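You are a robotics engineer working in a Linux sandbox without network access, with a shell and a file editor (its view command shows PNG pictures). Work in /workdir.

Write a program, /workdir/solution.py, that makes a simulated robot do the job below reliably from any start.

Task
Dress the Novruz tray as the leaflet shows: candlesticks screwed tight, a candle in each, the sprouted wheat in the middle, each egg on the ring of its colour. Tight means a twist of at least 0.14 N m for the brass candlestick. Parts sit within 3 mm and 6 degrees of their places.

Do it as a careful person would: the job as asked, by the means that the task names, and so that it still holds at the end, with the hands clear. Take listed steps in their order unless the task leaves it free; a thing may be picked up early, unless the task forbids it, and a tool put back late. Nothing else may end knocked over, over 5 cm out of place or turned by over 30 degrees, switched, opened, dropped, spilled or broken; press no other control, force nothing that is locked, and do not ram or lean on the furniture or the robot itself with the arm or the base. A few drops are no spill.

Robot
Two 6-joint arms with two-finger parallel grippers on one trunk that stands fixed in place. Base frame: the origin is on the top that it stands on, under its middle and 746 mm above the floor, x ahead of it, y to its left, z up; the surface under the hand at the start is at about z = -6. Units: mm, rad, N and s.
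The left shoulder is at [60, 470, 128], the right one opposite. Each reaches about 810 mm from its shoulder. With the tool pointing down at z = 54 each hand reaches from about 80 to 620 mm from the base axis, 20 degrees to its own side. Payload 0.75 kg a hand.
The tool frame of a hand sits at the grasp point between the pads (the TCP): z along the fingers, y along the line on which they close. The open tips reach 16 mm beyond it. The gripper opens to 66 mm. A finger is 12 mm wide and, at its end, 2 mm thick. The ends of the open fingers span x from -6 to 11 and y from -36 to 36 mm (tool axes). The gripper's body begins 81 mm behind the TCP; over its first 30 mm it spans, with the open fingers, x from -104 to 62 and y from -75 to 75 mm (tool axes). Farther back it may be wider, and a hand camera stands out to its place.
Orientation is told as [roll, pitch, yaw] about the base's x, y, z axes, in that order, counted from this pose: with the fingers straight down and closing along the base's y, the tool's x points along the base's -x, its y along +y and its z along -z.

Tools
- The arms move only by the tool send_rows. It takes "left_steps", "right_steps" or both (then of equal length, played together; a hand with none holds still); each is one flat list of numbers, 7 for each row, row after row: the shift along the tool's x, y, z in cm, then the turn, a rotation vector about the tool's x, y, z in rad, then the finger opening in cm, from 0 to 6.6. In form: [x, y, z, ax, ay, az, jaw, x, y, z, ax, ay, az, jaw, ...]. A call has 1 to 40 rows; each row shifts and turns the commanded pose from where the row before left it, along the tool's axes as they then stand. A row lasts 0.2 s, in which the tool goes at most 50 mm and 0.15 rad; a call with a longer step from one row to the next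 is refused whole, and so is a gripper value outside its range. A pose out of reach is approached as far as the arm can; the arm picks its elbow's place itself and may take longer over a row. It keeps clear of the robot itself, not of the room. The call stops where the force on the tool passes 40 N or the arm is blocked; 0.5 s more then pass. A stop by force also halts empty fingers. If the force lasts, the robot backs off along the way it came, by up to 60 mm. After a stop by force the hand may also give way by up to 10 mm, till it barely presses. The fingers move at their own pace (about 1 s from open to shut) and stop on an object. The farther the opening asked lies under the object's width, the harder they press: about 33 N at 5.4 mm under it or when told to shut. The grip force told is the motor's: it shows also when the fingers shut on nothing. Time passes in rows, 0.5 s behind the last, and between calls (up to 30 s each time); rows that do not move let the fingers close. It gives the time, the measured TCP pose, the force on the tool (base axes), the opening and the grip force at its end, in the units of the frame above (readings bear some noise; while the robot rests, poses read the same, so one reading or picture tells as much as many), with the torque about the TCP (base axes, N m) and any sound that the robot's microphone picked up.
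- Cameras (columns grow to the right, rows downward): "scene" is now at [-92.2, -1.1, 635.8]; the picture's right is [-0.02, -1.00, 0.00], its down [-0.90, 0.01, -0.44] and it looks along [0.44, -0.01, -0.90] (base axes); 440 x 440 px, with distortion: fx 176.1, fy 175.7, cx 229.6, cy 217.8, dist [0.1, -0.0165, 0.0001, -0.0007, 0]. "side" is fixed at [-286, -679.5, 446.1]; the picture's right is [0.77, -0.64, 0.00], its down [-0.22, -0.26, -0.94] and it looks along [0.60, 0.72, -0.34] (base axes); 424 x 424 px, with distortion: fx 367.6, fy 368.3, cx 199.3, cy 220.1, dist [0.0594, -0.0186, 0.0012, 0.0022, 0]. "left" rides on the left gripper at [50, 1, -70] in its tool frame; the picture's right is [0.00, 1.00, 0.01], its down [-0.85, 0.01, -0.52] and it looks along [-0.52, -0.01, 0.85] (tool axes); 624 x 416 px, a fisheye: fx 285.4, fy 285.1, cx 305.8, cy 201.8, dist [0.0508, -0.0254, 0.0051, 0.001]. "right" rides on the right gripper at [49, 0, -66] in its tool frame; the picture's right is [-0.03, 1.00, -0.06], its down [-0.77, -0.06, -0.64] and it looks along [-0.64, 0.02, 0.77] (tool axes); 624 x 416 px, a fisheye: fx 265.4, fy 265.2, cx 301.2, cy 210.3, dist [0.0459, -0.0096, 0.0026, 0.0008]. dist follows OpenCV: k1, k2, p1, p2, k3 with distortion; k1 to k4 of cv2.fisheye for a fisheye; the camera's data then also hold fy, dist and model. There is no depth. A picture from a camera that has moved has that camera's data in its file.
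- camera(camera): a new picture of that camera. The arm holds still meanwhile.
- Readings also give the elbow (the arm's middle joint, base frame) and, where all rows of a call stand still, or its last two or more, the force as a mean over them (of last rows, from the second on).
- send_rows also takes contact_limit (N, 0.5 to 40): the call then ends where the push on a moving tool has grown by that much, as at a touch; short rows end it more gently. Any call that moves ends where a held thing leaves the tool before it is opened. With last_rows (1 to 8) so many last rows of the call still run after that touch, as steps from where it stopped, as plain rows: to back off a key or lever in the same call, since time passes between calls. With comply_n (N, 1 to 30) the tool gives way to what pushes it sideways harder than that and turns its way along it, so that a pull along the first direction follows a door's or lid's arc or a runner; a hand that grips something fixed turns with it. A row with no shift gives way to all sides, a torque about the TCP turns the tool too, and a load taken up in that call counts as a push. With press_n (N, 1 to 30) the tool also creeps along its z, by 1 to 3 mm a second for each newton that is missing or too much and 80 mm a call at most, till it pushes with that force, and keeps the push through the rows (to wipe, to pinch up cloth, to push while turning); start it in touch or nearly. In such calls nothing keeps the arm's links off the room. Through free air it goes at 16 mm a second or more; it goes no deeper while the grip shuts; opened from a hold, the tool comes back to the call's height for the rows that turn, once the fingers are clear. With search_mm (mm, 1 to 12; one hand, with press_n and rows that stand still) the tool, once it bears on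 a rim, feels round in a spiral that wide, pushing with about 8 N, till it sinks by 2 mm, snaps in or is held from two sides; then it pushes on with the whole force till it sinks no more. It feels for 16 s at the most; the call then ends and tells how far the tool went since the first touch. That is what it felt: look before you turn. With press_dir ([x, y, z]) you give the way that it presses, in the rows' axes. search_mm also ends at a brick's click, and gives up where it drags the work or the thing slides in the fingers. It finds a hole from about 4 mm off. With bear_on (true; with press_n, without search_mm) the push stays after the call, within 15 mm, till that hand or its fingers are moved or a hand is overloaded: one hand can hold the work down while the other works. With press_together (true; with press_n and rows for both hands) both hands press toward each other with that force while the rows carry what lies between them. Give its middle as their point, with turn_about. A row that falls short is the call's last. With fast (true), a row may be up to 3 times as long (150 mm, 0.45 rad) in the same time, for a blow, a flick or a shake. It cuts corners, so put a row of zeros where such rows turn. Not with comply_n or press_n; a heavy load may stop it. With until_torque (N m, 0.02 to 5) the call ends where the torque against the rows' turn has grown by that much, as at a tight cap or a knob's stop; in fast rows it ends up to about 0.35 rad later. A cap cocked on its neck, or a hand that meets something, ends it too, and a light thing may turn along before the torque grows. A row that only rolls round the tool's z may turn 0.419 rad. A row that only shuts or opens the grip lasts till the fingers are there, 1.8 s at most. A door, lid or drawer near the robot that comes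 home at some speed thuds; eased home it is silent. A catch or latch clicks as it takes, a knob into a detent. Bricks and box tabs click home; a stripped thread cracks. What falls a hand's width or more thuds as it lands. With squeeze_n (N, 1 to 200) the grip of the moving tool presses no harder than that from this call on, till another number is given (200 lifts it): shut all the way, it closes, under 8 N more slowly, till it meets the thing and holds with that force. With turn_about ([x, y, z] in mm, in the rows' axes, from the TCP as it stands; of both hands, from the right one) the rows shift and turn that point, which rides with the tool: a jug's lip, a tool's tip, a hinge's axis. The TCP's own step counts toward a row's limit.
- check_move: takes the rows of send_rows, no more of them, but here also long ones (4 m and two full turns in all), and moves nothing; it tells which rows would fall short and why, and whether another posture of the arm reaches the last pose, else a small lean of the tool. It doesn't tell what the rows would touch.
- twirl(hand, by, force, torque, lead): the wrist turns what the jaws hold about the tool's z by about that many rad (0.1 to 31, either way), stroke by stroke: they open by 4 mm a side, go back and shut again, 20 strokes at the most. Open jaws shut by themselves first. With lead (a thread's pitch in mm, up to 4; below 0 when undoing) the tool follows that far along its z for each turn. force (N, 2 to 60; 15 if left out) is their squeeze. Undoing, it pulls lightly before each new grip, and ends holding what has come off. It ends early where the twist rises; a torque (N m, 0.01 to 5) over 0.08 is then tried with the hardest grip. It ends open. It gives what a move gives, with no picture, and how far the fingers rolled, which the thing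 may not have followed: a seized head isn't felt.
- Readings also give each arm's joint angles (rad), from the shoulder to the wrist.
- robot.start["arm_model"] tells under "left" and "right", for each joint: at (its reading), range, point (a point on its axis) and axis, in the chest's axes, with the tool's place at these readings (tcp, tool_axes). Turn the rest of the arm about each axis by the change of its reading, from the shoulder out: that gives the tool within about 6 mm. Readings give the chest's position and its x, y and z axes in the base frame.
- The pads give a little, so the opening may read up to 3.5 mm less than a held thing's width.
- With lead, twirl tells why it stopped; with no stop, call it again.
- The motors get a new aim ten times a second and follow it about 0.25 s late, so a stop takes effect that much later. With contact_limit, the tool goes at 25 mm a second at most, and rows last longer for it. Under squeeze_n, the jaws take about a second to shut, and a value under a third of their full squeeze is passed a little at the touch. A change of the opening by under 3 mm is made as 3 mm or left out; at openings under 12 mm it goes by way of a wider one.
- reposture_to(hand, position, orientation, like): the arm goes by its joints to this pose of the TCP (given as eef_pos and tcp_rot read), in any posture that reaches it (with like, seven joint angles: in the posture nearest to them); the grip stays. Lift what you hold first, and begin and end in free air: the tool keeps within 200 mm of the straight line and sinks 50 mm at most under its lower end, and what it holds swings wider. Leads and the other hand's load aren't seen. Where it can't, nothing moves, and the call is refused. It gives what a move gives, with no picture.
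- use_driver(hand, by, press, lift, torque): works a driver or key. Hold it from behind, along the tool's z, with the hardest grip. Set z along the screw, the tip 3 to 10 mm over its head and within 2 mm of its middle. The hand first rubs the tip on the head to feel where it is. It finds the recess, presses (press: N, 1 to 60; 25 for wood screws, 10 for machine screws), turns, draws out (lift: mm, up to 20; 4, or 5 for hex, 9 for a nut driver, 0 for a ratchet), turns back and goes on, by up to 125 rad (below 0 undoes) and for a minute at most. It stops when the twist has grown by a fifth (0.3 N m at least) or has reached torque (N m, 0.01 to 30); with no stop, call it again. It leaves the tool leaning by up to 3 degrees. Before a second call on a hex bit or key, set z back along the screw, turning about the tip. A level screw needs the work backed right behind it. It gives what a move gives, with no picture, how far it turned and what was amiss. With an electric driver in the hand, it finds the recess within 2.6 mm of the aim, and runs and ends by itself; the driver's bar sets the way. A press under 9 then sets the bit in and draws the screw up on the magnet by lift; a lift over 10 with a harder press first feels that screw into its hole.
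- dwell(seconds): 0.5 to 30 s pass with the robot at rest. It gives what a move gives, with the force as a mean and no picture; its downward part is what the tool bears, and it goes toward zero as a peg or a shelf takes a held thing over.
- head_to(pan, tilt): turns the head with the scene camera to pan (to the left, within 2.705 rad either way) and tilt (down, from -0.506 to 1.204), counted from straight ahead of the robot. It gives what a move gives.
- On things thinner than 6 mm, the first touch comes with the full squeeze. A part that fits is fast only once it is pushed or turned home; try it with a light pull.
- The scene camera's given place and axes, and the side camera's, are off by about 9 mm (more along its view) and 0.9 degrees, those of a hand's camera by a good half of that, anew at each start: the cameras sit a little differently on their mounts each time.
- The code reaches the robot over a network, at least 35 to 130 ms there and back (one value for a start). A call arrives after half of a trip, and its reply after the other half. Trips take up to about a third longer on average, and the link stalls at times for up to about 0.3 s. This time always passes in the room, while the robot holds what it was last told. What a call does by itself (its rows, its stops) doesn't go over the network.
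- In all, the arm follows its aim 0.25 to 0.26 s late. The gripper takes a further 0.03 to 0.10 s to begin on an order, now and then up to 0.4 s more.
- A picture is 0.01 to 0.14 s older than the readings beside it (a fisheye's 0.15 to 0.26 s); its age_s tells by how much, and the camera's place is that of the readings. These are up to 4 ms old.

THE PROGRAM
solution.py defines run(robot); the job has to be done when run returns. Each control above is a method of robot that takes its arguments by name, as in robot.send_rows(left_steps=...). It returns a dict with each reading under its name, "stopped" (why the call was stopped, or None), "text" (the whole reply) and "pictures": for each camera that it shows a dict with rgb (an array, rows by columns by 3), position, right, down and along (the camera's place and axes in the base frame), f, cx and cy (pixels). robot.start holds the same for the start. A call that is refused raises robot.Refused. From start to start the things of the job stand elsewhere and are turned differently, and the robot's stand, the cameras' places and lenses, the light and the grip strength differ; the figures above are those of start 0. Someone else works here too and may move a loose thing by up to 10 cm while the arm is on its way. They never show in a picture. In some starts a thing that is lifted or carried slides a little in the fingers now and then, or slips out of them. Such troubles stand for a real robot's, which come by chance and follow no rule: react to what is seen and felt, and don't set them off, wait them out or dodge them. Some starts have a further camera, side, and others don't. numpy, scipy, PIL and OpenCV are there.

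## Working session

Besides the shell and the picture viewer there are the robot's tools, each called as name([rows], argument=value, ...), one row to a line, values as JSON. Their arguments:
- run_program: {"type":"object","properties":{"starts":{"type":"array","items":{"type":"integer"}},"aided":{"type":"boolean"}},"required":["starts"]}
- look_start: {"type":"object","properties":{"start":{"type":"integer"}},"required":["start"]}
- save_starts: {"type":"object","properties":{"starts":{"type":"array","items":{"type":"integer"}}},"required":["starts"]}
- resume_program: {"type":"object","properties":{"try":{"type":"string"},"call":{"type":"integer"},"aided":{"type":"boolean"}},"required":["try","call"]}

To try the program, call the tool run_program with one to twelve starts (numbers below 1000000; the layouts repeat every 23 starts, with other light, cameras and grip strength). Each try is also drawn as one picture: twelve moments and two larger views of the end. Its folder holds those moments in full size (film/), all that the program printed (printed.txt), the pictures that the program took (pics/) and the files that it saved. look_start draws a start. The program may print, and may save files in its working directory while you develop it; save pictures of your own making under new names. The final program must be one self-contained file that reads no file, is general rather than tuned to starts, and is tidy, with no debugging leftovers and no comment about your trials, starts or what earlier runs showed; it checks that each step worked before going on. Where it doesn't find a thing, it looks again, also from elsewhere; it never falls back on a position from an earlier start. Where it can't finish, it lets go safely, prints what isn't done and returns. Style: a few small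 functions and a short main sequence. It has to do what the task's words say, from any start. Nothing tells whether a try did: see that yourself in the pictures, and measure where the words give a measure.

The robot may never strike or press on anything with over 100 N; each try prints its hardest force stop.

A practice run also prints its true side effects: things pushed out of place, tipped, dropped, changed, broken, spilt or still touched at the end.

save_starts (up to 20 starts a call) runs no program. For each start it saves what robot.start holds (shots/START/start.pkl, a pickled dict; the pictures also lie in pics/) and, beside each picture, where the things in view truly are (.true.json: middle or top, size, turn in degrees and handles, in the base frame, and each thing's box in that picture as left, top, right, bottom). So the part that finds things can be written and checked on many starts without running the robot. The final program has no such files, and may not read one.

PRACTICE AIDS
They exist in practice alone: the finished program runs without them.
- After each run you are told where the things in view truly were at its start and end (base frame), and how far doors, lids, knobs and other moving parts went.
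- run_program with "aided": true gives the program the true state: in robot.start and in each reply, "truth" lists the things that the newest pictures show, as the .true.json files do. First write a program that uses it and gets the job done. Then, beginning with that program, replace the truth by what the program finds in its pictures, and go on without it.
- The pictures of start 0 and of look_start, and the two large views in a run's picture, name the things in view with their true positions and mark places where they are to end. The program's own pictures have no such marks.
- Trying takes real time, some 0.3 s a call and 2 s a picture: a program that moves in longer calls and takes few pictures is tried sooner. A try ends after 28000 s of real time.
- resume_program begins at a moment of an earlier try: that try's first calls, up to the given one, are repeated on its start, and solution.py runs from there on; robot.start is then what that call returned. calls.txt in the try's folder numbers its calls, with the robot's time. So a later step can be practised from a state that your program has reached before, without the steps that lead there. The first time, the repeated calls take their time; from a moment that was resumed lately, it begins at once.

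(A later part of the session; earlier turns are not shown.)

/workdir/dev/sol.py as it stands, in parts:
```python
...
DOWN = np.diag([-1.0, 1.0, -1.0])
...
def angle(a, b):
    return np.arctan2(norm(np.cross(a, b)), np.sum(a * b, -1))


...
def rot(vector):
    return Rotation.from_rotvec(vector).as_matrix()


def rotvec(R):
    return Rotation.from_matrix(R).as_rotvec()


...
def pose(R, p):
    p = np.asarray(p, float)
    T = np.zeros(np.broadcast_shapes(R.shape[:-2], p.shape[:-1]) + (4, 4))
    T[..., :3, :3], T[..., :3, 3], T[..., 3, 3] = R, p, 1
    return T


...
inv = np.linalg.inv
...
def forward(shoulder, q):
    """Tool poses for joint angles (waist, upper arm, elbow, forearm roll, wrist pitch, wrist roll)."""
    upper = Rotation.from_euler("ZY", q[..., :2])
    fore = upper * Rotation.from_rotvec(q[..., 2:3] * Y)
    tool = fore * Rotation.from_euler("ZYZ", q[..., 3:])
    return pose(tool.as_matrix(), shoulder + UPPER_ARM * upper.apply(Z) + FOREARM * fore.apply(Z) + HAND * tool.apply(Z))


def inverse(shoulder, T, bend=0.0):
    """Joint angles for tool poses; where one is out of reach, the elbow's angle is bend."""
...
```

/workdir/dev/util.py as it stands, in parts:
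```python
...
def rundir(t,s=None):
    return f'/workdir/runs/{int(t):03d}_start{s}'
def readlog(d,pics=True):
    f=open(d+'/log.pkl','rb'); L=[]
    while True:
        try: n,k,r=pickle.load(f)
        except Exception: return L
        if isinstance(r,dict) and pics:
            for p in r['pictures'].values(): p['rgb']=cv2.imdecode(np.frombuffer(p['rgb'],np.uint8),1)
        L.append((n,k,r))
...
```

run_program(starts=[15,4], aided=true)

```text
start 15: the program crashed; ended at 108 s after 117 calls; force stops 0; side effects: none; picture: runs/011_start15/film.png
truly, at the start (base frame, mm): copper novruz tray middle [266.0, 1.0, 8.0], turned -98.0 degrees; green dyed egg middle [72.0, 196.0, 18.0], turned 64.0 degrees; blue dyed egg middle [373.0, 337.0, 18.0], turned -151.0 degrees; yellow dyed egg middle [203.0, 389.0, 18.0], turned 68.0 degrees; red dyed egg middle [384.0, 152.0, 19.0], turned 144.0 degrees; red novruz candle middle [343.0, -244.0, 66.0], turned -91.0 degrees; red novruz candle middle [369.0, -279.0, 66.0], turned -14.0 degrees; pot of sprouted wheat middle [234.0, -366.0, 54.0], turned 120.0 degrees; brass candlestick middle [178.0, -200.0, 18.0], turned 102.0 degrees; brass candlestick middle [401.0, -225.0, 18.0], turned -7.0 degrees; leaflet middle [503.0, 61.0, 131.0], turned -87.0 degrees; candle board middle [295.0, -305.0, 15.0], turned -81.0 degrees; egg stand middle [231.0, 259.0, 8.0], turned -75.0 degrees; blue jeans middle [298.0, 502.0, 33.0], its own corners (two of the hem, then the upper outer ends) [[460.0, 574.0, 22.0], [313.0, 605.0, 24.0], [206.0, 592.0, 1.0], [270.0, 501.0, 5.0]], the middle of its top edge [211.0, 509.0, 0.0], 24% lying open; yellow t-shirt middle [414.0, -550.0, 34.0], its own corners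 (two of the hem, then the upper outer ends) [[410.0, -469.0, 0.0], [436.0, -542.0, 0.0], [318.0, -576.0, 0.0], [480.0, -482.0, 1.0]], the middle of its top edge [371.0, -646.0, 0.0], 17% lying open
truly, at the end (base frame, mm): copper novruz tray middle [266.0, 1.0, 8.0], turned -98.0 degrees; green dyed egg middle [72.0, 196.0, 18.0], turned 64.0 degrees; blue dyed egg middle [373.0, 337.0, 18.0], turned -151.0 degrees; yellow dyed egg middle [203.0, 389.0, 18.0], turned 68.0 degrees; red dyed egg middle [384.0, 152.0, 19.0], turned 144.0 degrees; red novruz candle middle [343.0, -244.0, 66.0], turned -91.0 degrees; red novruz candle middle [369.0, -279.0, 66.0], turned -14.0 degrees; pot of sprouted wheat middle [234.0, -366.0, 54.0], turned 120.0 degrees; brass candlestick middle [178.0, -200.0, 18.0], turned 102.0 degrees; brass candlestick middle [401.0, -225.0, 18.0], turned -7.0 degrees; leaflet middle [503.0, 61.0, 131.0], turned -87.0 degrees; egg stand middle [231.0, 259.0, 8.0], turned -75.0 degrees; candle board middle [295.0, -305.0, 15.0], turned -81.0 degrees; blue jeans middle [298.0, 502.0, 33.0], its own corners (two of the hem, then the upper outer ends) [[460.0, 574.0, 22.0], [313.0, 605.0, 24.0], [206.0, 592.0, 1.0], [270.0, 501.0, 5.0]], the middle of its top edge [211.0, 509.0, 0.0], 24% lying open; tin of metal polish middle [648.0, -437.0, 30.0], turned -120.0 degrees; yellow t-shirt middle [414.0, -550.0, 34.0], its own corners (two of the hem, then the upper outer ends) [[410.0, -469.0, 0.0], [436.0, -542.0, 0.0], [318.0, -576.0, 0.0], [480.0, -482.0, 1.0]], the middle of its top edge [371.0, -646.0, 0.0], 17% lying open
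Traceback (most recent call last):
  File "solution.py", line 1236, in run
    else: _run(REC)
          ~~~~^^^^^
  File "solution.py", line 1178, in run
    go([q+s*k/1000 for k in (25,25,-20,-20,15,15,-11,-11,8,8,-5,-5,3,3,0)],'dither'); go([q],'wait')
    ~~^^^^^^^^^^^^^^^^^^^^^^^^^^^^^^^^^^^^^^^^^^^^^^^^^^^^^^^^^^^^^^^^^^^^^^^^^^^^^^
  File "solution.py", line 1167, in go
    arm.aim=np.array(aims[-1]); arm.send(np.c_[st[:,:3,3]/10,rotvec(st[:,:3,:3]),np.full(len(st),6.6)])
                                ~~~~~~~~^^^^^^^^^^^^^^^^^^^^^^^^^^^^^^^^^^^^^^^^^^^^^^^^^^^^^^^^^^^^^^^
  File "solution.py", line 594, in send
    reply = self.read(self.robot.send_rows(**{self.side + "_steps": np.ravel(rows).tolist()}, **options))
                      ~~~~~~~~~~~~~~~~~~~~^^^^^^^^^^^^^^^^^^^^^^^^^^^^^^^^^^^^^^^^^^^^^^^^^^^^^^^^^^^^^^
  File "solution.py", line 1195, in call
    try: rep=getattr(s.r,name)(**kw)
             ~~~~~~~~~~~~~~~~~^^^^^^
Refused: row 3 steps farther than a row can; nothing moved

start 4: the program crashed; ended at 103 s after 117 calls; force stops 0; side effects: none; picture: runs/011_start4/film.png
truly, at the start (base frame, mm): copper novruz tray middle [227.0, 12.0, 8.0], turned 163.0 degrees; green dyed egg middle [238.0, 382.0, 18.0], turned 157.0 degrees; blue dyed egg middle [373.0, 336.0, 35.0], turned -174.0 degrees; yellow dyed egg middle [298.0, 260.0, 35.0], turned 12.0 degrees; red dyed egg middle [359.0, 224.0, 27.0], turned 154.0 degrees; red novruz candle middle [321.0, -192.0, 65.0], turned 106.0 degrees; red novruz candle middle [313.0, -248.0, 65.0], turned -34.0 degrees; pot of sprouted wheat middle [61.0, -254.0, 23.0], turned 67.0 degrees; brass candlestick middle [234.0, -314.0, 25.0], turned 161.0 degrees; brass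 candlestick middle [333.0, -349.0, 17.0], turned 26.0 degrees; leaflet middle [516.0, -78.0, 131.0], turned -89.0 degrees; candle board middle [257.0, -234.0, 14.0], turned -99.0 degrees; egg stand middle [336.0, 298.0, 8.0], turned -90.0 degrees; yellow t-shirt middle [311.0, -505.0, 34.0], its own corners (two of the hem, then the upper outer ends) [[324.0, -425.0, 0.0], [335.0, -503.0, 0.0], [212.0, -511.0, -1.0], [390.0, -453.0, 1.0]], the middle of its top edge [249.0, -591.0, 0.0], 17% lying open
truly, at the end (base frame, mm): copper novruz tray middle [227.0, 12.0, 8.0], turned 163.0 degrees; green dyed egg middle [238.0, 382.0, 18.0], turned 157.0 degrees; blue dyed egg middle [373.0, 336.0, 35.0], turned -174.0 degrees; yellow dyed egg middle [298.0, 260.0, 35.0], turned 12.0 degrees; red dyed egg middle [359.0, 224.0, 27.0], turned 154.0 degrees; red novruz candle middle [321.0, -192.0, 65.0], turned 106.0 degrees; red novruz candle middle [313.0, -248.0, 65.0], turned -34.0 degrees; pot of sprouted wheat middle [61.0, -254.0, 23.0], turned 67.0 degrees; brass candlestick middle [234.0, -314.0, 25.0], turned 161.0 degrees; brass candlestick middle [333.0, -349.0, 17.0], turned 26.0 degrees; leaflet middle [516.0, -78.0, 131.0], turned -89.0 degrees; candle board middle [257.0, -234.0, 14.0], turned -99.0 degrees; egg stand middle [336.0, 298.0, 8.0], turned -90.0 degrees; tin of metal polish middle [578.0, -461.0, 31.0], turned -136.0 degrees; yellow t-shirt middle [311.0, -505.0, 34.0], its own corners (two of the hem, then the upper outer ends) [[324.0, -425.0, 0.0], [335.0, -503.0, 0.0], [212.0, -511.0, -1.0], [390.0, -453.0, 1.0]], the middle of its top edge [249.0, -591.0, 0.0], 17% lying open
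Traceback (most recent call last):
  File "solution.py", line 1236, in run
    else: _run(REC)
          ~~~~^^^^^
  File "solution.py", line 1178, in run
    go([q+s*k/1000 for k in (25,25,-20,-20,15,15,-11,-11,8,8,-5,-5,3,3,0)],'dither'); go([q],'wait')
    ~~^^^^^^^^^^^^^^^^^^^^^^^^^^^^^^^^^^^^^^^^^^^^^^^^^^^^^^^^^^^^^^^^^^^^^^^^^^^^^^
  File "solution.py", line 1167, in go
    arm.aim=np.array(aims[-1]); arm.send(np.c_[st[:,:3,3]/10,rotvec(st[:,:3,:3]),np.full(len(st),6.6)])
                                ~~~~~~~~^^^^^^^^^^^^^^^^^^^^^^^^^^^^^^^^^^^^^^^^^^^^^^^^^^^^^^^^^^^^^^^
  File "solution.py", line 594, in send
    reply = self.read(self.robot.send_rows(**{self.side + "_steps": np.ravel(rows).tolist()}, **options))
                      ~~~~~~~~~~~~~~~~~~~~^^^^^^^^^^^^^^^^^^^^^^^^^^^^^^^^^^^^^^^^^^^^^^^^^^^^^^^^^^^^^^
  File "solution.py", line 1195, in call
    try: rep=getattr(s.r,name)(**kw)
             ~~~~~~~~~~~~~~~~~^^^^^^
Refused: row 3 steps farther than a row can; nothing moved
```

```bash
cd /workdir/dev && cat > t20.py <<'E'
from t4 import *
import sys
for s in (15,4):
    L=readlog(rundir(11,s),False); st=L[0][2]; sh=np.add(st["chest position"], st["arm_model"]['right']["point"][1])
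    P=lambda r:pose(Rotation.from_euler("xyz", r["right_tcp_rot"]).as_matrix() @ DOWN, r["right_eef_pos"])
    T=P(st); D=[]
    for n,k,r in L[1:]:
        if isinstance(r,str): break
        rows=np.reshape(k['right_steps'],(-1,7))
        for w in rows: T=T@pose(rot(w[3:6]),w[:3]*10)
        D.append((len(rows),inverse(sh,T)*1000,inverse(sh,P(r))*1000,r['time']))
    f=lambda a:' '.join('%5.1f'%x for x in a)
    if s==15:
      for i,(n,a,q,t) in enumerate(D[:64]): print(i,n,t,'aim %5.1f'%(a-D[0][1])[0],'| aim-q',f(a-q), '||', f(D[i+64][1]-D[i+64][2]) if i+64<len(D) else '')
    else:
      for i in [0,1,3,10,11,12,13,30,31,32,33,*range(44,64)]: n,a,q,t=D[i]; print(i,n,t,'aim %5.1f'%(a-D[0][1])[0],'| aim-q',f(a-q), '||', f(D[i+64][1]-D[i+64][2]) if i+64<len(D) else '')
E
python3 t20.py
```

```text
0 6 1.9 aim   0.0 | aim-q   3.3   5.2  -5.3   4.4  -9.9   1.9 ||   2.7 -18.8   8.7 -11.9  -4.1   3.7
1 1 2.7 aim   0.0 | aim-q   3.4   3.9  -4.3   4.4  -9.6   2.0 ||   2.3 -18.0   7.1 -10.1  -2.2   2.7
2 1 3.5 aim  -0.0 | aim-q   3.4   3.9  -4.3   4.4  -9.6   2.0 ||   2.3 -18.0   7.1 -10.1  -2.2   2.7
3 1 4.2 aim  -0.0 | aim-q   3.4   3.9  -4.3   4.4  -9.6   2.0 ||   2.3 -18.0   7.1 -10.1  -2.2   2.7
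4 1 5.0 aim   3.0 | aim-q   4.6   5.0   1.8   7.1  -0.2   1.3 ||   5.6 -14.7   1.6  -1.2   1.6   6.3
5 1 5.8 aim   6.0 | aim-q   5.1   8.7   1.8   9.7   3.7  -0.2 ||   8.4 -12.9   1.8  -0.4   3.5   6.8
6 1 6.6 aim   9.0 | aim-q   6.5   2.8   3.8   6.6  -0.7   0.5 ||   6.2  -9.6   3.5  -0.9  -3.0   5.6
7 1 7.3 aim  12.0 | aim-q   3.6   7.1   2.8   8.3   5.4   0.7 ||   7.6  -6.5   2.3  -1.4  -3.1   3.2
8 1 8.1 aim  15.0 | aim-q   5.2   3.2   5.8   5.9   0.6   1.6 ||   5.5  -3.9   1.5   2.8   2.8   0.1
9 1 8.9 aim  18.0 | aim-q   3.5   5.1   1.1   9.1   4.9  -2.0 ||   7.6  -1.2   5.7   0.4   0.1   1.0
10 1 9.9 aim  21.0 | aim-q   3.4   7.6  -5.0   9.5   6.4   1.2 ||   8.0   3.4   2.0  -1.0   0.6   2.7
11 1 10.6 aim  24.0 | aim-q   3.4   6.8  -2.4   9.2   3.5  -1.4 ||   7.0   4.7   1.7  -2.1  -4.6   4.8
12 1 11.4 aim  27.0 | aim-q   3.4   5.3   2.9  11.7  -0.2  -3.1 ||   5.9   4.0   4.7   1.7  -0.8   0.9
13 1 12.2 aim  30.0 | aim-q   5.8   5.3   6.0   5.4   1.7  -2.0 ||   8.0   4.0   5.8  -0.3  -3.1   2.5
14 1 12.9 aim  27.0 | aim-q   1.4   2.5  -0.0   2.5   1.5  -2.3 ||   4.3   0.2   5.0  -2.2  -5.7  -1.2
15 1 13.7 aim  24.0 | aim-q  -1.6  -1.1  -0.0   0.9  -4.4  -3.5 ||   1.7  -2.3   2.5  -5.5  -9.2   2.3
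16 1 14.5 aim  21.0 | aim-q  -4.1  -4.9  -1.3   5.0  -2.0  -5.7 ||  -1.2  -5.7   0.0  -5.6  -7.5  -0.4
17 1 15.4 aim  18.0 | aim-q  -7.6  -7.6  -4.8   5.5   2.2  -7.5 ||  -4.2  -8.4  -0.0  -6.1 -10.4  -2.5
18 1 16.2 aim  15.0 | aim-q  -8.0  -9.8  -8.5   3.5  -0.6  -8.0 ||  -6.0 -11.1  -3.1  -4.6  -4.1  -5.7
19 1 17.0 aim  12.0 | aim-q  -5.4 -13.2  -8.4   1.7  -3.6  -3.6 ||  -5.3 -14.7  -4.3  -5.1  -3.1  -6.6
20 1 17.8 aim   9.0 | aim-q  -7.7 -16.2  -1.8   4.0  -6.1  -5.5 ||  -5.0 -16.3  -5.1  -6.9  -4.5  -4.0
21 1 18.6 aim   6.0 | aim-q  -9.9 -19.3   0.9   6.1  -8.9  -5.1 ||  -5.6 -20.9   1.4  -1.9  -9.6  -1.4
22 1 19.3 aim   3.0 | aim-q  -9.8 -17.4  -3.6   4.8  -2.5  -8.1 ||  -4.3 -18.4  -4.4  -3.2  -5.6  -2.1
23 1 20.1 aim   0.0 | aim-q  -9.1 -20.5  -1.4   5.5  -6.6  -7.6 ||  -2.7 -19.4  -0.4  -6.7  -9.0  -0.3
24 1 20.9 aim  -3.0 | aim-q  -7.9 -17.5  -3.0   2.7  -5.8  -4.4 ||  -2.7 -18.7  -2.4  -6.8  -5.7  -0.2
25 1 21.7 aim  -6.0 | aim-q  -9.5 -22.1   2.3   4.6  -9.8  -6.3 ||  -4.5 -17.6  -5.4  -4.6  -4.7  -2.5
26 1 22.4 aim  -9.0 | aim-q  -7.2 -17.8  -2.6   1.4  -1.5  -7.8 ||  -5.3 -17.9  -1.6  -5.1  -7.4  -1.8
27 1 23.2 aim -12.0 | aim-q  -7.2 -18.1  -6.2   2.7  -4.3  -6.0 ||  -4.7 -20.6   2.9  -6.2 -11.5   1.9
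28 1 24.0 aim -15.0 | aim-q  -7.8 -15.6  -6.0   0.1  -1.2  -5.2 ||  -2.1 -18.4  -1.7  -8.0  -8.4   4.9
29 1 24.8 aim -18.0 | aim-q  -8.0 -17.4  -7.4   1.8  -3.5  -4.6 ||  -4.3 -15.8  -2.9  -5.8  -1.0   1.4
30 1 25.6 aim -21.0 | aim-q  -6.5 -16.7  -4.2  -0.6  -2.4  -2.6 ||  -2.6 -19.1  -0.2  -8.0  -7.6   1.1
31 1 26.4 aim -24.0 | aim-q  -7.0 -18.4  -3.1   1.7  -5.8  -5.1 ||  -4.4 -18.8  -3.8  -4.0  -6.0   0.9
32 1 27.2 aim -27.0 | aim-q  -6.9 -15.3  -0.9   0.8  -2.9  -2.3 ||  -5.4 -16.3  -6.0  -3.6   1.5  -3.9
33 1 28.0 aim -30.0 | aim-q  -8.5 -17.3  -3.2   2.5  -1.7  -3.9 ||  -4.5 -20.2   0.2  -6.6  -7.5   0.8
34 1 28.8 aim -27.0 | aim-q  -5.7 -12.2   0.2   4.7   0.6  -1.9 ||  -0.8 -16.1   2.7  -1.0  -6.4  -0.7
35 1 29.5 aim -24.0 | aim-q  -2.5  -9.6   3.6   6.8  -5.2  -2.9 ||   2.4 -14.5   8.1  -1.0  -7.2   1.6
36 1 30.3 aim -21.0 | aim-q   0.4  -6.1   2.8   8.9   2.9  -0.0 ||   3.8 -11.3   4.4   2.8   0.5  -0.7
37 1 31.1 aim -18.0 | aim-q   3.8  -2.6   4.2   6.7   2.1   1.3 ||   4.5  -7.1   3.8   3.9  -3.0  -0.1
38 1 31.8 aim -15.0 | aim-q   2.3  -0.9   9.1   8.4  -1.0  -1.2 ||   5.4  -4.9   7.0   1.7  -1.0   1.2
39 1 32.6 aim -12.0 | aim-q   2.6   2.6   0.9   8.9   2.3  -1.4 ||   6.7  -2.8   3.0   1.3   3.5  -1.5
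40 1 33.4 aim  -9.0 | aim-q   5.6   2.3   6.4   3.8  -4.6   1.7 ||   4.0   0.8   5.1   2.6   0.7   2.1
41 1 34.2 aim  -6.0 | aim-q   6.8   5.9   7.2   5.1  -0.9   2.9 ||   6.2   2.8   7.3   2.0  -4.7   2.8
42 1 34.9 aim  -3.0 | aim-q   3.2   6.6   2.8   8.4   0.6  -2.0 ||   5.5   4.1   9.9   1.4  -6.3   2.5
43 1 35.8 aim  -0.0 | aim-q   3.1   8.7   2.3  10.7   3.0  -3.2 ||   3.6   4.8   7.4   2.7  -2.7  -2.5
44 3 37.1 aim  60.0 | aim-q   5.5   9.2   2.0   5.2   4.1   2.4 ||   5.5   4.4  10.3   2.5  -1.3   8.4
45 1 37.9 aim  60.0 | aim-q   3.7   9.2   0.8   5.4   3.6  -1.3 ||   4.8   4.5   8.8   3.7  -1.7   7.2
46 3 39.1 aim  -0.0 | aim-q  -0.8 -16.5 -11.3  -2.1  -1.0   0.1 ||  -2.1 -12.4 -18.0  -5.3  -1.2  -4.6
47 1 39.8 aim  -0.0 | aim-q  -0.6 -14.8 -11.2  -2.5   2.6   0.3 ||  -1.5 -10.0 -19.2  -3.3   3.2  -0.4
48 1 40.6 aim  -0.0 | aim-q  -0.6 -14.8 -11.2  -2.5   2.6   0.3 ||  -1.5 -10.0 -19.2  -3.3   3.2  -0.4
49 3 41.8 aim  60.0 | aim-q   6.9   5.1   5.7   8.3   3.9   8.4 ||   5.1  12.1   5.1   1.0  -2.3   3.9
50 8 44.1 aim  -0.0 | aim-q  -5.7 -19.2  -8.2   2.0   1.6  -5.0 ||  -6.4 -18.7  -5.1  -0.7  -9.2  -1.8
51 1 44.8 aim  -0.0 | aim-q  -5.5 -19.2  -6.8   1.5   1.1  -4.8 ||  -6.4 -18.7  -5.1  -0.7  -9.2  -1.8
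52 15 48.4 aim  -0.0 | aim-q   2.7  -5.4   3.3   3.1  -0.8   1.5 || 
53 1 49.2 aim  -0.0 | aim-q   2.6  -5.7   3.9   3.1  -1.0   1.4 || 
54 3 50.4 aim -60.0 | aim-q  -4.4 -23.3  -0.5   0.1  -7.3  -6.1 || 
55 1 51.1 aim -60.0 | aim-q  -4.4 -23.0   1.5   1.2  -5.6  -5.8 || 
56 3 52.3 aim  -0.0 | aim-q   5.0  -4.4  20.1   5.1   0.2   2.0 || 
57 1 53.1 aim  -0.0 | aim-q   4.6  -5.0  19.4   6.0  -0.3   0.5 || 
58 1 53.9 aim  -0.0 | aim-q   4.1  -5.0  19.7   6.0  -0.6   0.0 || 
59 3 55.1 aim -60.0 | aim-q  -2.9 -24.0  -0.2  -1.6  -2.7  -2.4 || 
60 8 57.3 aim  -0.0 | aim-q   7.8   5.6   5.7   3.3   1.5   1.8 || 
61 1 58.1 aim  -0.0 | aim-q   7.6   5.8   5.1   3.3   1.9   1.6 || 
62 15 61.8 aim  -0.0 | aim-q   2.6  -8.7  -7.3   5.3   8.6   3.1 || 
63 1 62.5 aim  -0.0 | aim-q   2.3  -8.9  -7.3   7.5   4.3   0.6 || 
0 5 1.7 aim   0.0 | aim-q   4.3   3.8   9.5   3.0  -5.1   3.5 ||  -6.2 -16.6   5.9  -6.7  -3.3  -6.3
1 1 2.4 aim   0.0 | aim-q   4.4   2.9  10.4   3.0  -5.2   3.5 ||  -5.8 -16.5   5.8  -7.2  -2.7  -3.9
3 1 3.9 aim   0.0 | aim-q   4.4   2.9  10.4   3.0  -5.2   3.5 ||  -5.8 -16.5   5.8  -7.2  -2.7  -3.9
10 1 9.5 aim  21.0 | aim-q   4.8   6.4   4.5   5.8   0.1   0.7 ||   5.9   4.3   1.4  -2.0   3.3   2.9
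11 1 10.3 aim  24.0 | aim-q   5.5  10.5   3.4   8.6   6.2  -0.4 ||   4.3   6.1   5.5   1.6   2.1  -0.6
12 1 11.0 aim  27.0 | aim-q   5.1   6.8   6.8   5.1   2.8  -0.1 ||   5.0   9.4  -0.0   0.2   7.7  -1.4
13 1 11.8 aim  30.0 | aim-q   3.3   8.7   5.7   7.8   4.4   2.4 ||   3.5   9.7   0.5  -1.6   7.0   0.5
30 1 24.4 aim -21.0 | aim-q  -7.8 -12.1  -1.7   3.9   3.7  -3.9 ||  -8.8 -20.1  -4.0  -3.0  -8.6  -4.6
31 1 25.3 aim -24.0 | aim-q  -7.8 -14.1  -2.4   1.6  -4.3  -4.0 ||  -6.5 -17.6  -7.7  -6.5  -6.4  -1.1
32 1 26.1 aim -27.0 | aim-q  -7.0 -15.2  -5.1   3.2   1.0  -3.1 ||  -6.2 -10.9  -8.7  -7.3   4.9  -2.6
33 1 26.8 aim -30.0 | aim-q  -7.5 -18.7  -3.5   1.8  -5.2  -4.5 ||  -4.9 -14.6  -3.9  -8.7  -6.5  -0.3
44 3 35.5 aim  60.0 | aim-q   4.1   5.7  10.8   9.1   2.5   2.5 ||   1.7  12.2   3.5   3.3   4.7  -0.5
45 1 36.3 aim  60.0 | aim-q   4.8   6.0   9.2   7.1   3.1   1.5 ||   2.2  11.9   3.1   1.6   4.3   0.3
46 3 37.5 aim   0.0 | aim-q  -8.2 -15.3 -10.5   4.7  -1.8  -7.1 ||  -5.5 -10.7 -15.9  -5.5   0.1  -9.7
47 1 38.2 aim   0.0 | aim-q  -8.7 -15.8  -5.7   4.3  -0.8  -7.6 ||  -5.0  -8.9 -16.8  -5.8   3.1  -8.9
48 1 39.0 aim   0.0 | aim-q  -8.7 -15.8  -5.7   4.3  -0.8  -7.6 ||  -5.0  -8.9 -16.8  -5.8   3.1  -8.9
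49 3 40.1 aim  60.0 | aim-q   2.4  10.0   5.9   9.4   7.5   2.6 ||   3.9  10.7   5.4   0.9   2.9   6.4
50 8 42.3 aim   0.0 | aim-q  -9.1 -17.7  -8.6   2.0  -2.7  -2.8 ||  -4.9 -14.0 -10.9  -4.4  -3.3  -0.5
51 1 43.0 aim   0.0 | aim-q  -9.1 -17.7  -8.6   2.0  -2.7  -2.8 ||  -5.1 -14.3  -8.0  -4.3  -4.5  -0.1
52 15 46.6 aim   0.0 | aim-q  -3.7  -0.3  -9.6   3.7   0.6  -4.6 || 
53 1 47.3 aim   0.0 | aim-q  -3.4  -0.9  -7.4   3.7  -1.0  -4.3 || 
54 3 48.5 aim -60.0 | aim-q  -7.3 -19.4  -4.9   2.8  -9.4  -5.8 || 
55 1 49.2 aim -60.0 | aim-q  -7.4 -17.7  -5.1   4.4  -5.5  -5.6 || 
56 3 50.3 aim   0.0 | aim-q   3.0  10.4   4.3   6.3   2.8   0.1 || 
57 1 51.1 aim   0.0 | aim-q   3.2  10.2   3.3   5.0   2.2  -1.7 || 
58 1 51.8 aim   0.0 | aim-q   3.2  10.2   3.3   5.0   2.2  -1.7 || 
59 3 53.0 aim -60.0 | aim-q  -6.9 -12.3 -16.8  -0.6   3.0  -3.1 || 
60 8 55.1 aim   0.0 | aim-q   3.8   7.2   6.2   6.3   4.1   0.9 || 
61 1 55.9 aim   0.0 | aim-q   3.8   7.2   6.2   6.3   4.1   0.9 || 
62 15 59.4 aim   0.0 | aim-q  -0.1  -3.1  -4.1   4.7   5.0   0.9 || 
63 1 60.2 aim   0.0 | aim-q  -0.5  -3.6  -3.6   4.7   7.3   0.5 || 
```

```bash
cd /workdir/dev && cat > t21.py <<'E'
from t4 import *
s=15
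L=readlog(rundir(11,s),False); st=L[0][2]; sh=np.add(st["chest position"], st["arm_model"]['right']["point"][1])
P=lambda r:pose(Rotation.from_euler("xyz", r["right_tcp_rot"]).as_matrix() @ DOWN, r["right_eef_pos"])
T=P(st); D=[]
for n,k,r in L[1:]:
    if isinstance(r,str): break
    for w in np.reshape(k['right_steps'],(-1,7)): T=T@pose(rot(w[3:6]),w[:3]*10)
    j=np.delete(r['right_joint angles'],2)+np.array([0,1,-1,0,0,0])*np.arctan2(60,300)
    D.append((inverse(sh,T)*1000,inverse(sh,P(r))*1000,j*1000,np.r_[P(r)[:3,3]-T[:3,3],rotvec(P(r)[:3,:3]@T[:3,:3].T)*1000],np.r_[P(r)[:3,3]-forward(sh,j)[:3,3],rotvec(P(r)[:3,:3]@forward(sh,j)[:3,:3].T)*1000]))
f=lambda a:' '.join('%5.1f'%x for x in a)
for i,(a,q,j,c,e) in enumerate(D[:48]): print('%2d'%i,'aim-joint',f(a-j),'| pose-cmd',f(c),'| pose-fk(j)',f(e))
D=np.array(D); print((D[:,1]-D[:,2]).std(0), D[:,4].std(0))
E
python3 t21.py; grep creep ../runs/010_start15/lead.txt | sed -n 30,45p
```

```text
 0 aim-joint   4.3   1.0  -1.5   4.0 -12.9   3.3 | pose-cmd   0.6  -4.1   0.7 -11.0   0.4  -1.2 | pose-fk(j)  -0.5  -0.2   0.8   2.8  -1.8  -0.3
 1 aim-joint   4.3   1.0  -0.5   4.0 -10.9   3.3 | pose-cmd   0.8  -3.8   0.4 -11.0   0.4  -1.2 | pose-fk(j)  -0.6  -0.5   0.2   0.2  -0.4  -0.3
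 2 aim-joint   4.3   1.0  -0.5   4.0 -10.9   3.3 | pose-cmd   0.8  -3.8   0.4 -11.0   0.4  -1.2 | pose-fk(j)  -0.6  -0.5   0.2   0.2  -0.4  -0.3
 3 aim-joint   4.3   1.0  -0.5   4.0 -10.9   3.3 | pose-cmd   0.8  -3.8   0.4 -11.0   0.4  -1.2 | pose-fk(j)  -0.6  -0.5   0.2   0.2  -0.4  -0.3
 4 aim-joint   3.3   4.0   2.5   7.0   1.1   2.3 | pose-cmd   3.2  -1.5   2.8   2.8  -9.2  -2.9 | pose-fk(j)   0.4  -0.7   0.2  -1.0   0.4  -2.3
 5 aim-joint   5.3   6.0   4.5   8.0   2.1   2.3 | pose-cmd   4.2  -1.2   4.5   8.6 -14.9  -4.7 | pose-fk(j)   0.1  -0.5   0.4   0.7  -2.2  -2.2
 6 aim-joint   6.3   0.0   7.5   6.0  -1.9   2.3 | pose-cmd   4.1  -1.3   2.4   2.4  -8.4  -5.6 | pose-fk(j)  -0.1  -0.7   0.1  -0.1  -0.6  -2.0
 7 aim-joint   4.3   3.0   8.5   7.0   1.1   1.3 | pose-cmd   3.6  -0.1   4.1  10.4 -14.0  -2.4 | pose-fk(j)  -0.3  -0.5   0.1   1.9  -2.3   0.1
 8 aim-joint   5.3   1.0   9.5   5.0  -2.9   2.3 | pose-cmd   3.7  -0.3   3.2   6.3  -9.5  -3.2 | pose-fk(j)   0.0  -0.2  -0.1   1.5  -1.7  -0.6
 9 aim-joint   5.3   4.0   3.5   8.0   4.1   0.3 | pose-cmd   3.5  -0.5   2.6   6.2 -12.9  -4.9 | pose-fk(j)  -0.7  -0.1  -0.2  -0.9  -0.8  -0.4
10 aim-joint   2.3   5.0  -1.5   9.0   5.1   1.3 | pose-cmd   3.1  -1.5   1.9   4.3 -12.3  -1.4 | pose-fk(j)   0.3  -0.8   0.2   0.2  -0.6  -1.2
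11 aim-joint   4.3   3.0   1.5   9.0   1.1  -0.7 | pose-cmd   3.0  -1.5   2.3   3.3 -11.7  -4.0 | pose-fk(j)  -0.5  -0.4   0.6   2.0  -1.2   0.2
12 aim-joint   3.3   4.0   4.5  12.0   0.1  -0.7 | pose-cmd   3.7  -1.2   3.2   2.4 -14.0  -5.5 | pose-fk(j)  -0.2  -0.4   0.1  -0.5   0.5  -2.6
13 aim-joint   6.3   5.0   5.5   4.0   3.1   0.3 | pose-cmd   4.0  -0.1   4.0   9.6 -10.3  -7.2 | pose-fk(j)  -0.0  -0.2   0.3  -1.2  -1.1  -1.6
14 aim-joint   1.3   0.0   2.5   1.0   2.1  -0.7 | pose-cmd   1.1  -0.3   1.1   2.5  -4.0  -3.5 | pose-fk(j)   0.0  -0.9   0.4  -1.3  -1.1  -1.5
15 aim-joint  -1.7  -4.0   2.5   0.0  -5.9  -2.7 | pose-cmd  -0.9  -0.6  -0.5  -5.6   1.3  -1.7 | pose-fk(j)   0.1  -0.4   0.5   1.2  -1.6  -0.8
16 aim-joint  -4.7  -7.0   1.5   4.0  -1.9  -5.7 | pose-cmd  -1.0  -0.1  -2.6  -9.7  -1.3  -1.0 | pose-fk(j)   0.1  -0.9   0.1  -1.2  -0.6  -0.4
17 aim-joint  -7.7 -10.0  -1.5   5.0   0.1  -6.7 | pose-cmd  -2.3   0.6  -4.9 -11.7  -0.9   0.6 | pose-fk(j)  -0.0  -0.4   0.1   0.9  -0.9  -0.9
18 aim-joint  -8.7 -13.0  -4.5   3.0  -2.9  -5.7 | pose-cmd  -3.4  -0.3  -6.9 -18.7   4.5   0.3 | pose-fk(j)   0.2  -0.7   0.3   1.2  -1.1  -3.0
19 aim-joint  -4.7 -16.0  -5.5   0.0  -3.9  -1.7 | pose-cmd  -2.8  -1.0  -8.4 -23.6   9.0   2.0 | pose-fk(j)  -0.3  -0.6   0.4  -0.6  -1.7  -1.0
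20 aim-joint  -7.7 -19.0   1.5   3.0  -8.9  -3.7 | pose-cmd  -2.9   0.3  -7.9 -23.5   6.5   2.6 | pose-fk(j)   0.1  -0.3   0.3   1.7  -1.9  -1.7
21 aim-joint  -8.7 -21.0   2.5   5.0  -7.9  -4.7 | pose-cmd  -3.3   0.7  -8.6 -27.4   6.1   5.2 | pose-fk(j)  -0.6  -0.4   0.3  -1.4  -0.6   0.9
22 aim-joint  -9.7 -20.0   1.5   3.0  -3.9  -5.7 | pose-cmd  -3.4   1.0  -9.1 -23.2   5.7   1.9 | pose-fk(j)  -0.1  -1.0  -0.3  -1.7  -1.2  -2.2
23 aim-joint  -9.7 -23.0   1.5   4.0  -8.9  -5.7 | pose-cmd  -3.1   0.7  -9.9 -28.0   7.4   1.7 | pose-fk(j)   0.4  -0.5   0.3   1.1  -2.2  -2.5
24 aim-joint  -7.7 -21.0   0.5   3.0  -4.9  -3.7 | pose-cmd  -3.2   0.5  -9.0 -24.7   9.1   3.6 | pose-fk(j)  -0.6  -0.9   0.6  -0.6   0.7  -0.6
25 aim-joint  -8.7 -24.0   2.5   3.0  -7.9  -4.7 | pose-cmd  -3.3   1.2  -9.5 -28.4   8.8   3.3 | pose-fk(j)  -0.2  -0.4   0.8  -0.8  -1.4  -0.7
26 aim-joint  -8.7 -20.0   1.5   2.0  -2.9  -7.7 | pose-cmd  -2.7   1.4  -9.1 -20.1   8.7  -0.5 | pose-fk(j)   0.2  -0.9  -0.3  -0.2   0.8  -1.6
27 aim-joint  -7.7 -21.0  -1.5   2.0  -5.9  -5.7 | pose-cmd  -3.0   0.2 -10.3 -26.7  10.5   1.3 | pose-fk(j)  -0.0  -0.9  -0.1  -0.6  -0.5  -0.7
28 aim-joint  -7.7 -17.0  -2.5  -1.0  -2.9  -4.7 | pose-cmd  -3.5   1.1  -9.1 -20.3  10.3   2.5 | pose-fk(j)  -0.0  -0.5  -0.4  -0.9  -0.7  -0.4
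29 aim-joint  -8.7 -20.0  -2.5   0.0  -5.9  -2.7 | pose-cmd  -3.5   0.5 -10.4 -25.8  11.2   3.4 | pose-fk(j)   0.3  -0.9  -0.3  -0.6  -1.6  -2.5
30 aim-joint  -6.7 -20.0  -0.5  -1.0  -3.9  -0.7 | pose-cmd  -2.9   1.2  -9.1 -20.3  11.2   3.8 | pose-fk(j)  -0.1  -0.7   0.4   1.0  -0.8  -2.1
31 aim-joint  -5.7 -21.0   0.5  -1.0  -6.9  -3.7 | pose-cmd  -2.9   0.8  -9.7 -24.7  11.2   1.7 | pose-fk(j)  -0.3  -0.6   0.1  -1.0  -2.4  -0.0
32 aim-joint  -6.7 -19.0   2.5   0.0  -2.9  -0.7 | pose-cmd  -2.6   1.7  -7.5 -17.2   8.2   4.5 | pose-fk(j)  -0.3  -0.9   0.7   0.0  -0.7  -1.4
33 aim-joint  -8.7 -20.0  -0.5   2.0  -2.9  -3.7 | pose-cmd  -3.0   1.9  -9.2 -20.6   8.2   4.6 | pose-fk(j)  -0.0  -0.5   0.4   0.8  -1.0  -0.3
34 aim-joint  -5.7 -15.0   2.5   5.0   0.1  -0.7 | pose-cmd  -1.1   1.7  -5.6 -12.2   1.2   3.8 | pose-fk(j)  -0.3  -0.5   0.6   1.1  -0.1  -1.2
35 aim-joint  -2.7 -12.0   5.5   6.0  -4.9  -1.7 | pose-cmd   0.3   0.2  -3.4 -12.7  -0.8  -0.6 | pose-fk(j)  -0.0  -0.7   0.5  -0.0  -0.8  -1.4
36 aim-joint   0.3  -9.0   5.5   7.0   1.1   1.3 | pose-cmd   2.5   0.5  -1.8  -4.3  -7.8  -0.3 | pose-fk(j)   0.2  -0.5   0.6   1.1  -2.5  -1.4
37 aim-joint   3.3  -6.0   8.5   7.0   1.1   2.3 | pose-cmd   3.4  -0.1   0.2   0.2  -7.7  -2.3 | pose-fk(j)  -0.2  -0.9   0.2   0.3   0.3  -1.4
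38 aim-joint   3.3  -3.0  11.5   6.0  -1.9   0.3 | pose-cmd   3.2   0.3   2.5   2.7 -10.6  -3.4 | pose-fk(j)  -0.2  -0.4   0.2  -0.5  -2.3  -0.5
39 aim-joint   2.3   0.0   3.5   9.0   1.1  -1.7 | pose-cmd   2.9  -0.9   1.6   1.3 -10.5  -3.7 | pose-fk(j)  -0.1  -0.5   0.4   1.1  -0.5   0.1
40 aim-joint   5.3   1.0   6.5   4.0  -2.9   1.3 | pose-cmd   3.1  -1.3   3.0   1.9  -5.3  -3.8 | pose-fk(j)  -0.1  -0.4   0.6  -0.4   0.4   0.1
41 aim-joint   7.3   4.0   9.5   5.0  -0.9   4.3 | pose-cmd   4.1  -1.0   5.0   8.6 -10.1  -3.7 | pose-fk(j)  -0.4  -0.4   0.2  -0.4   0.1  -0.8
42 aim-joint   3.3   4.0   7.5   8.0  -1.9   0.3 | pose-cmd   3.0  -1.1   3.9   5.3 -11.9  -4.9 | pose-fk(j)  -0.2  -0.6  -0.3   0.2  -0.4  -2.2
43 aim-joint   4.3   7.0   6.5   9.0   1.1  -1.7 | pose-cmd   3.4  -1.0   4.7   8.0 -15.6  -5.8 | pose-fk(j)  -0.5  -0.4  -0.5  -1.3  -1.1  -0.2
44 aim-joint   5.3   7.0   5.5   5.0   4.1   2.3 | pose-cmd   3.6  -0.1   4.4  12.4 -10.4  -2.5 | pose-fk(j)  -0.2  -0.9   0.0  -1.3   0.3  -0.1
45 aim-joint   5.3   7.0   5.5   5.0   0.1   0.3 | pose-cmd   2.8  -0.2   4.1  10.4 -10.3  -4.3 | pose-fk(j)  -0.7  -0.2  -0.4   0.6  -1.0  -0.1
46 aim-joint  -0.7 -18.0  -8.5  -3.0  -1.9   1.3 | pose-cmd  -1.6  -1.4 -11.0 -25.0  14.4   0.8 | pose-fk(j)  -0.1  -0.5  -0.1  -0.7  -0.6  -1.0
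47 aim-joint  -0.7 -18.0  -8.5  -3.0   3.1   1.3 | pose-cmd  -1.3  -0.8 -10.2 -20.0  12.4   0.8 | pose-fk(j)  -0.2  -0.8   0.7  -0.2  -0.4  -1.0
[0.7  0.79 1.18 0.85 1.26 0.92] [0.29 0.25 0.38 1.14 0.94 0.97]
[65 94s] creep [-0.4 -1.6  1.5  0.3 -1.  -0.4]
[67 124s] creep [ 0.6 -1.   2.2  0.  -3.   1. ]
[69 127s] creep [-0.  -0.3  0.4 -0.  -1.   0.2]
[71 134s] creep [ 0.3 -2.7  1.2 -0.8  0.5  0.5]
[76 140s] creep [ 1.5 -0.7 -0.1 -0.1  0.9  0.3]
[78 145s] creep [-0.5 -0.7  1.  -0.6 -1.3  0.3]
[91 198s] creep [ 0.  -0.1  0.8 -1.1 -0.5  0.8]
[94 204s] creep [ 0.5  3.5 -1.2 -0.7  3.1  0. ]
[95 204s] creep [-0.   1.2 -0.1 -0.3  1.3  0.2]
[97 213s] creep [-0.  -0.   0.1 -0.5  0.6 -0.8]
[103 220s] creep [ 0.6 -1.7  2.5  0.5 -0.6  1.4]
[105 224s] creep [-0.3  0.6 -1.3 -0.3  1.9  0.2]
[119 315s] creep [-0.1  0.8 -0.6 -1.2  0.8  0.1]
[121 319s] creep [ 0.1  0.6 -0.3 -0.9 -0.6 -0.4]
[123 326s] creep [ 0.5 -0.2 -0.3 -2.4 -0.6  2.6]
[131 335s] creep [-0.3 -0.3 -1.1 -9.8 -0.7  8.5]
```

```bash
cd /workdir/dev && cat > t22.py <<'E'
from t4 import *
E=[];J=[]
for t,s in [(10,15),(8,4),(8,9)]:
  L=readlog(rundir(t,s),False); st=L[0][2]; side='right'; sh=np.add(st["chest position"], st["arm_model"][side]["point"][1]); print(sh,st['chest axes'][0])
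  P=lambda r:pose(Rotation.from_euler("xyz", r["right_tcp_rot"]).as_matrix() @ DOWN, r["right_eef_pos"])
  C=lambda p:pose(Rotation.from_matrix(np.array([p[n] for n in ("right", "down", "along")]).T).as_matrix(),p['position'])
  jj=lambda r:np.delete(r['right_joint angles'],2)+np.array([0,1,-1,0,0,0])*np.arctan2(60,300)
  mount=inv(forward(sh,jj(st)))@C(st['pictures'][side]); E=[]
  for (n0,k0,r0),(n,k,r) in zip(L,L[1:]):
    if n=='camera' and k['camera']==side and n0=='send_rows':
        qc=inverse(sh,C(r['pictures'][side])@inv(mount)); E.append(np.r_[qc-jj(r0),qc-inverse(sh,P(r0)),jj(r0)-inverse(sh,P(r0))]*1000); J.append(r0['right_joint angles'])
  E=np.array(E); print(len(E),'med',np.median(E,0)); print('   mad',1.48*np.median(abs(E-np.median(E,0)),0))
J=np.array(J); print(abs(np.exp(1j*J*4096).mean(0)), np.angle(np.exp(1j*J*4096).mean(0)))
print(r['pictures'].keys() if 0 else {k:v for k,v in st['pictures']['right'].items() if k!='rgb'})
E
python3 t22.py
```

```text
[  60.  -469.8  128. ] [1.0, -0.0002, 0.0]
50 med [-0.02 -1.86  3.57 -0.71 -1.04  0.96  0.33  0.47  0.44 -1.22 -0.58  0.5   0.43  1.71 -2.69 -0.06  0.32 -0.15]
   mad [1.4  2.55 3.18 1.15 1.97 2.69 1.73 1.83 2.94 2.1  2.26 2.4  0.64 0.99 1.09 1.31 1.22 1.46]
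[  59.9 -470.   127.9] [1.0, 0.0, 0.0]
19 med [ 0.74 -1.01  1.96 -0.54 -0.5   0.26  0.72  0.91  0.47 -0.94 -0.17  0.22  0.16  1.92 -1.21  0.27  0.71 -0.38]
   mad [0.82 1.04 1.98 1.08 0.6  0.71 1.17 1.01 1.16 0.96 0.84 1.08 0.68 0.79 0.9  1.52 0.92 1.1 ]
[  60.  -470.2  128.1] [1.0, -0.0002, 0.0]
19 med [ 1.4  -1.23  1.85  1.32 -1.48 -0.07  1.23  0.55  0.51  0.61 -0.84 -0.58 -0.06  0.81 -1.64 -0.41  0.62 -0.83]
   mad [0.65 0.93 1.29 0.73 0.53 0.97 0.44 1.23 1.59 0.81 0.84 1.02 0.65 0.9  0.99 0.97 0.97 0.76]
[0.07 0.09 1.   0.16 0.1  0.02 0.1 ] [ 1.51 -2.9   0.    2.49  2.87 -0.43  2.61]
{'position': array([230.1, -91.2, 327.8]), 'right': array([0.01, 1.  , 0.02]), 'down': array([ 0.84, -0.02,  0.55]), 'along': array([ 0.55,  0.01, -0.84]), 'f': 268.7, 'cx': 308.7, 'cy': 220.5, 'fy': 268.4, 'dist': array([ 0.05, -0.02,  0.  , -0.  ]), 'model': 'fisheye', 'age_s': 0.231}
```

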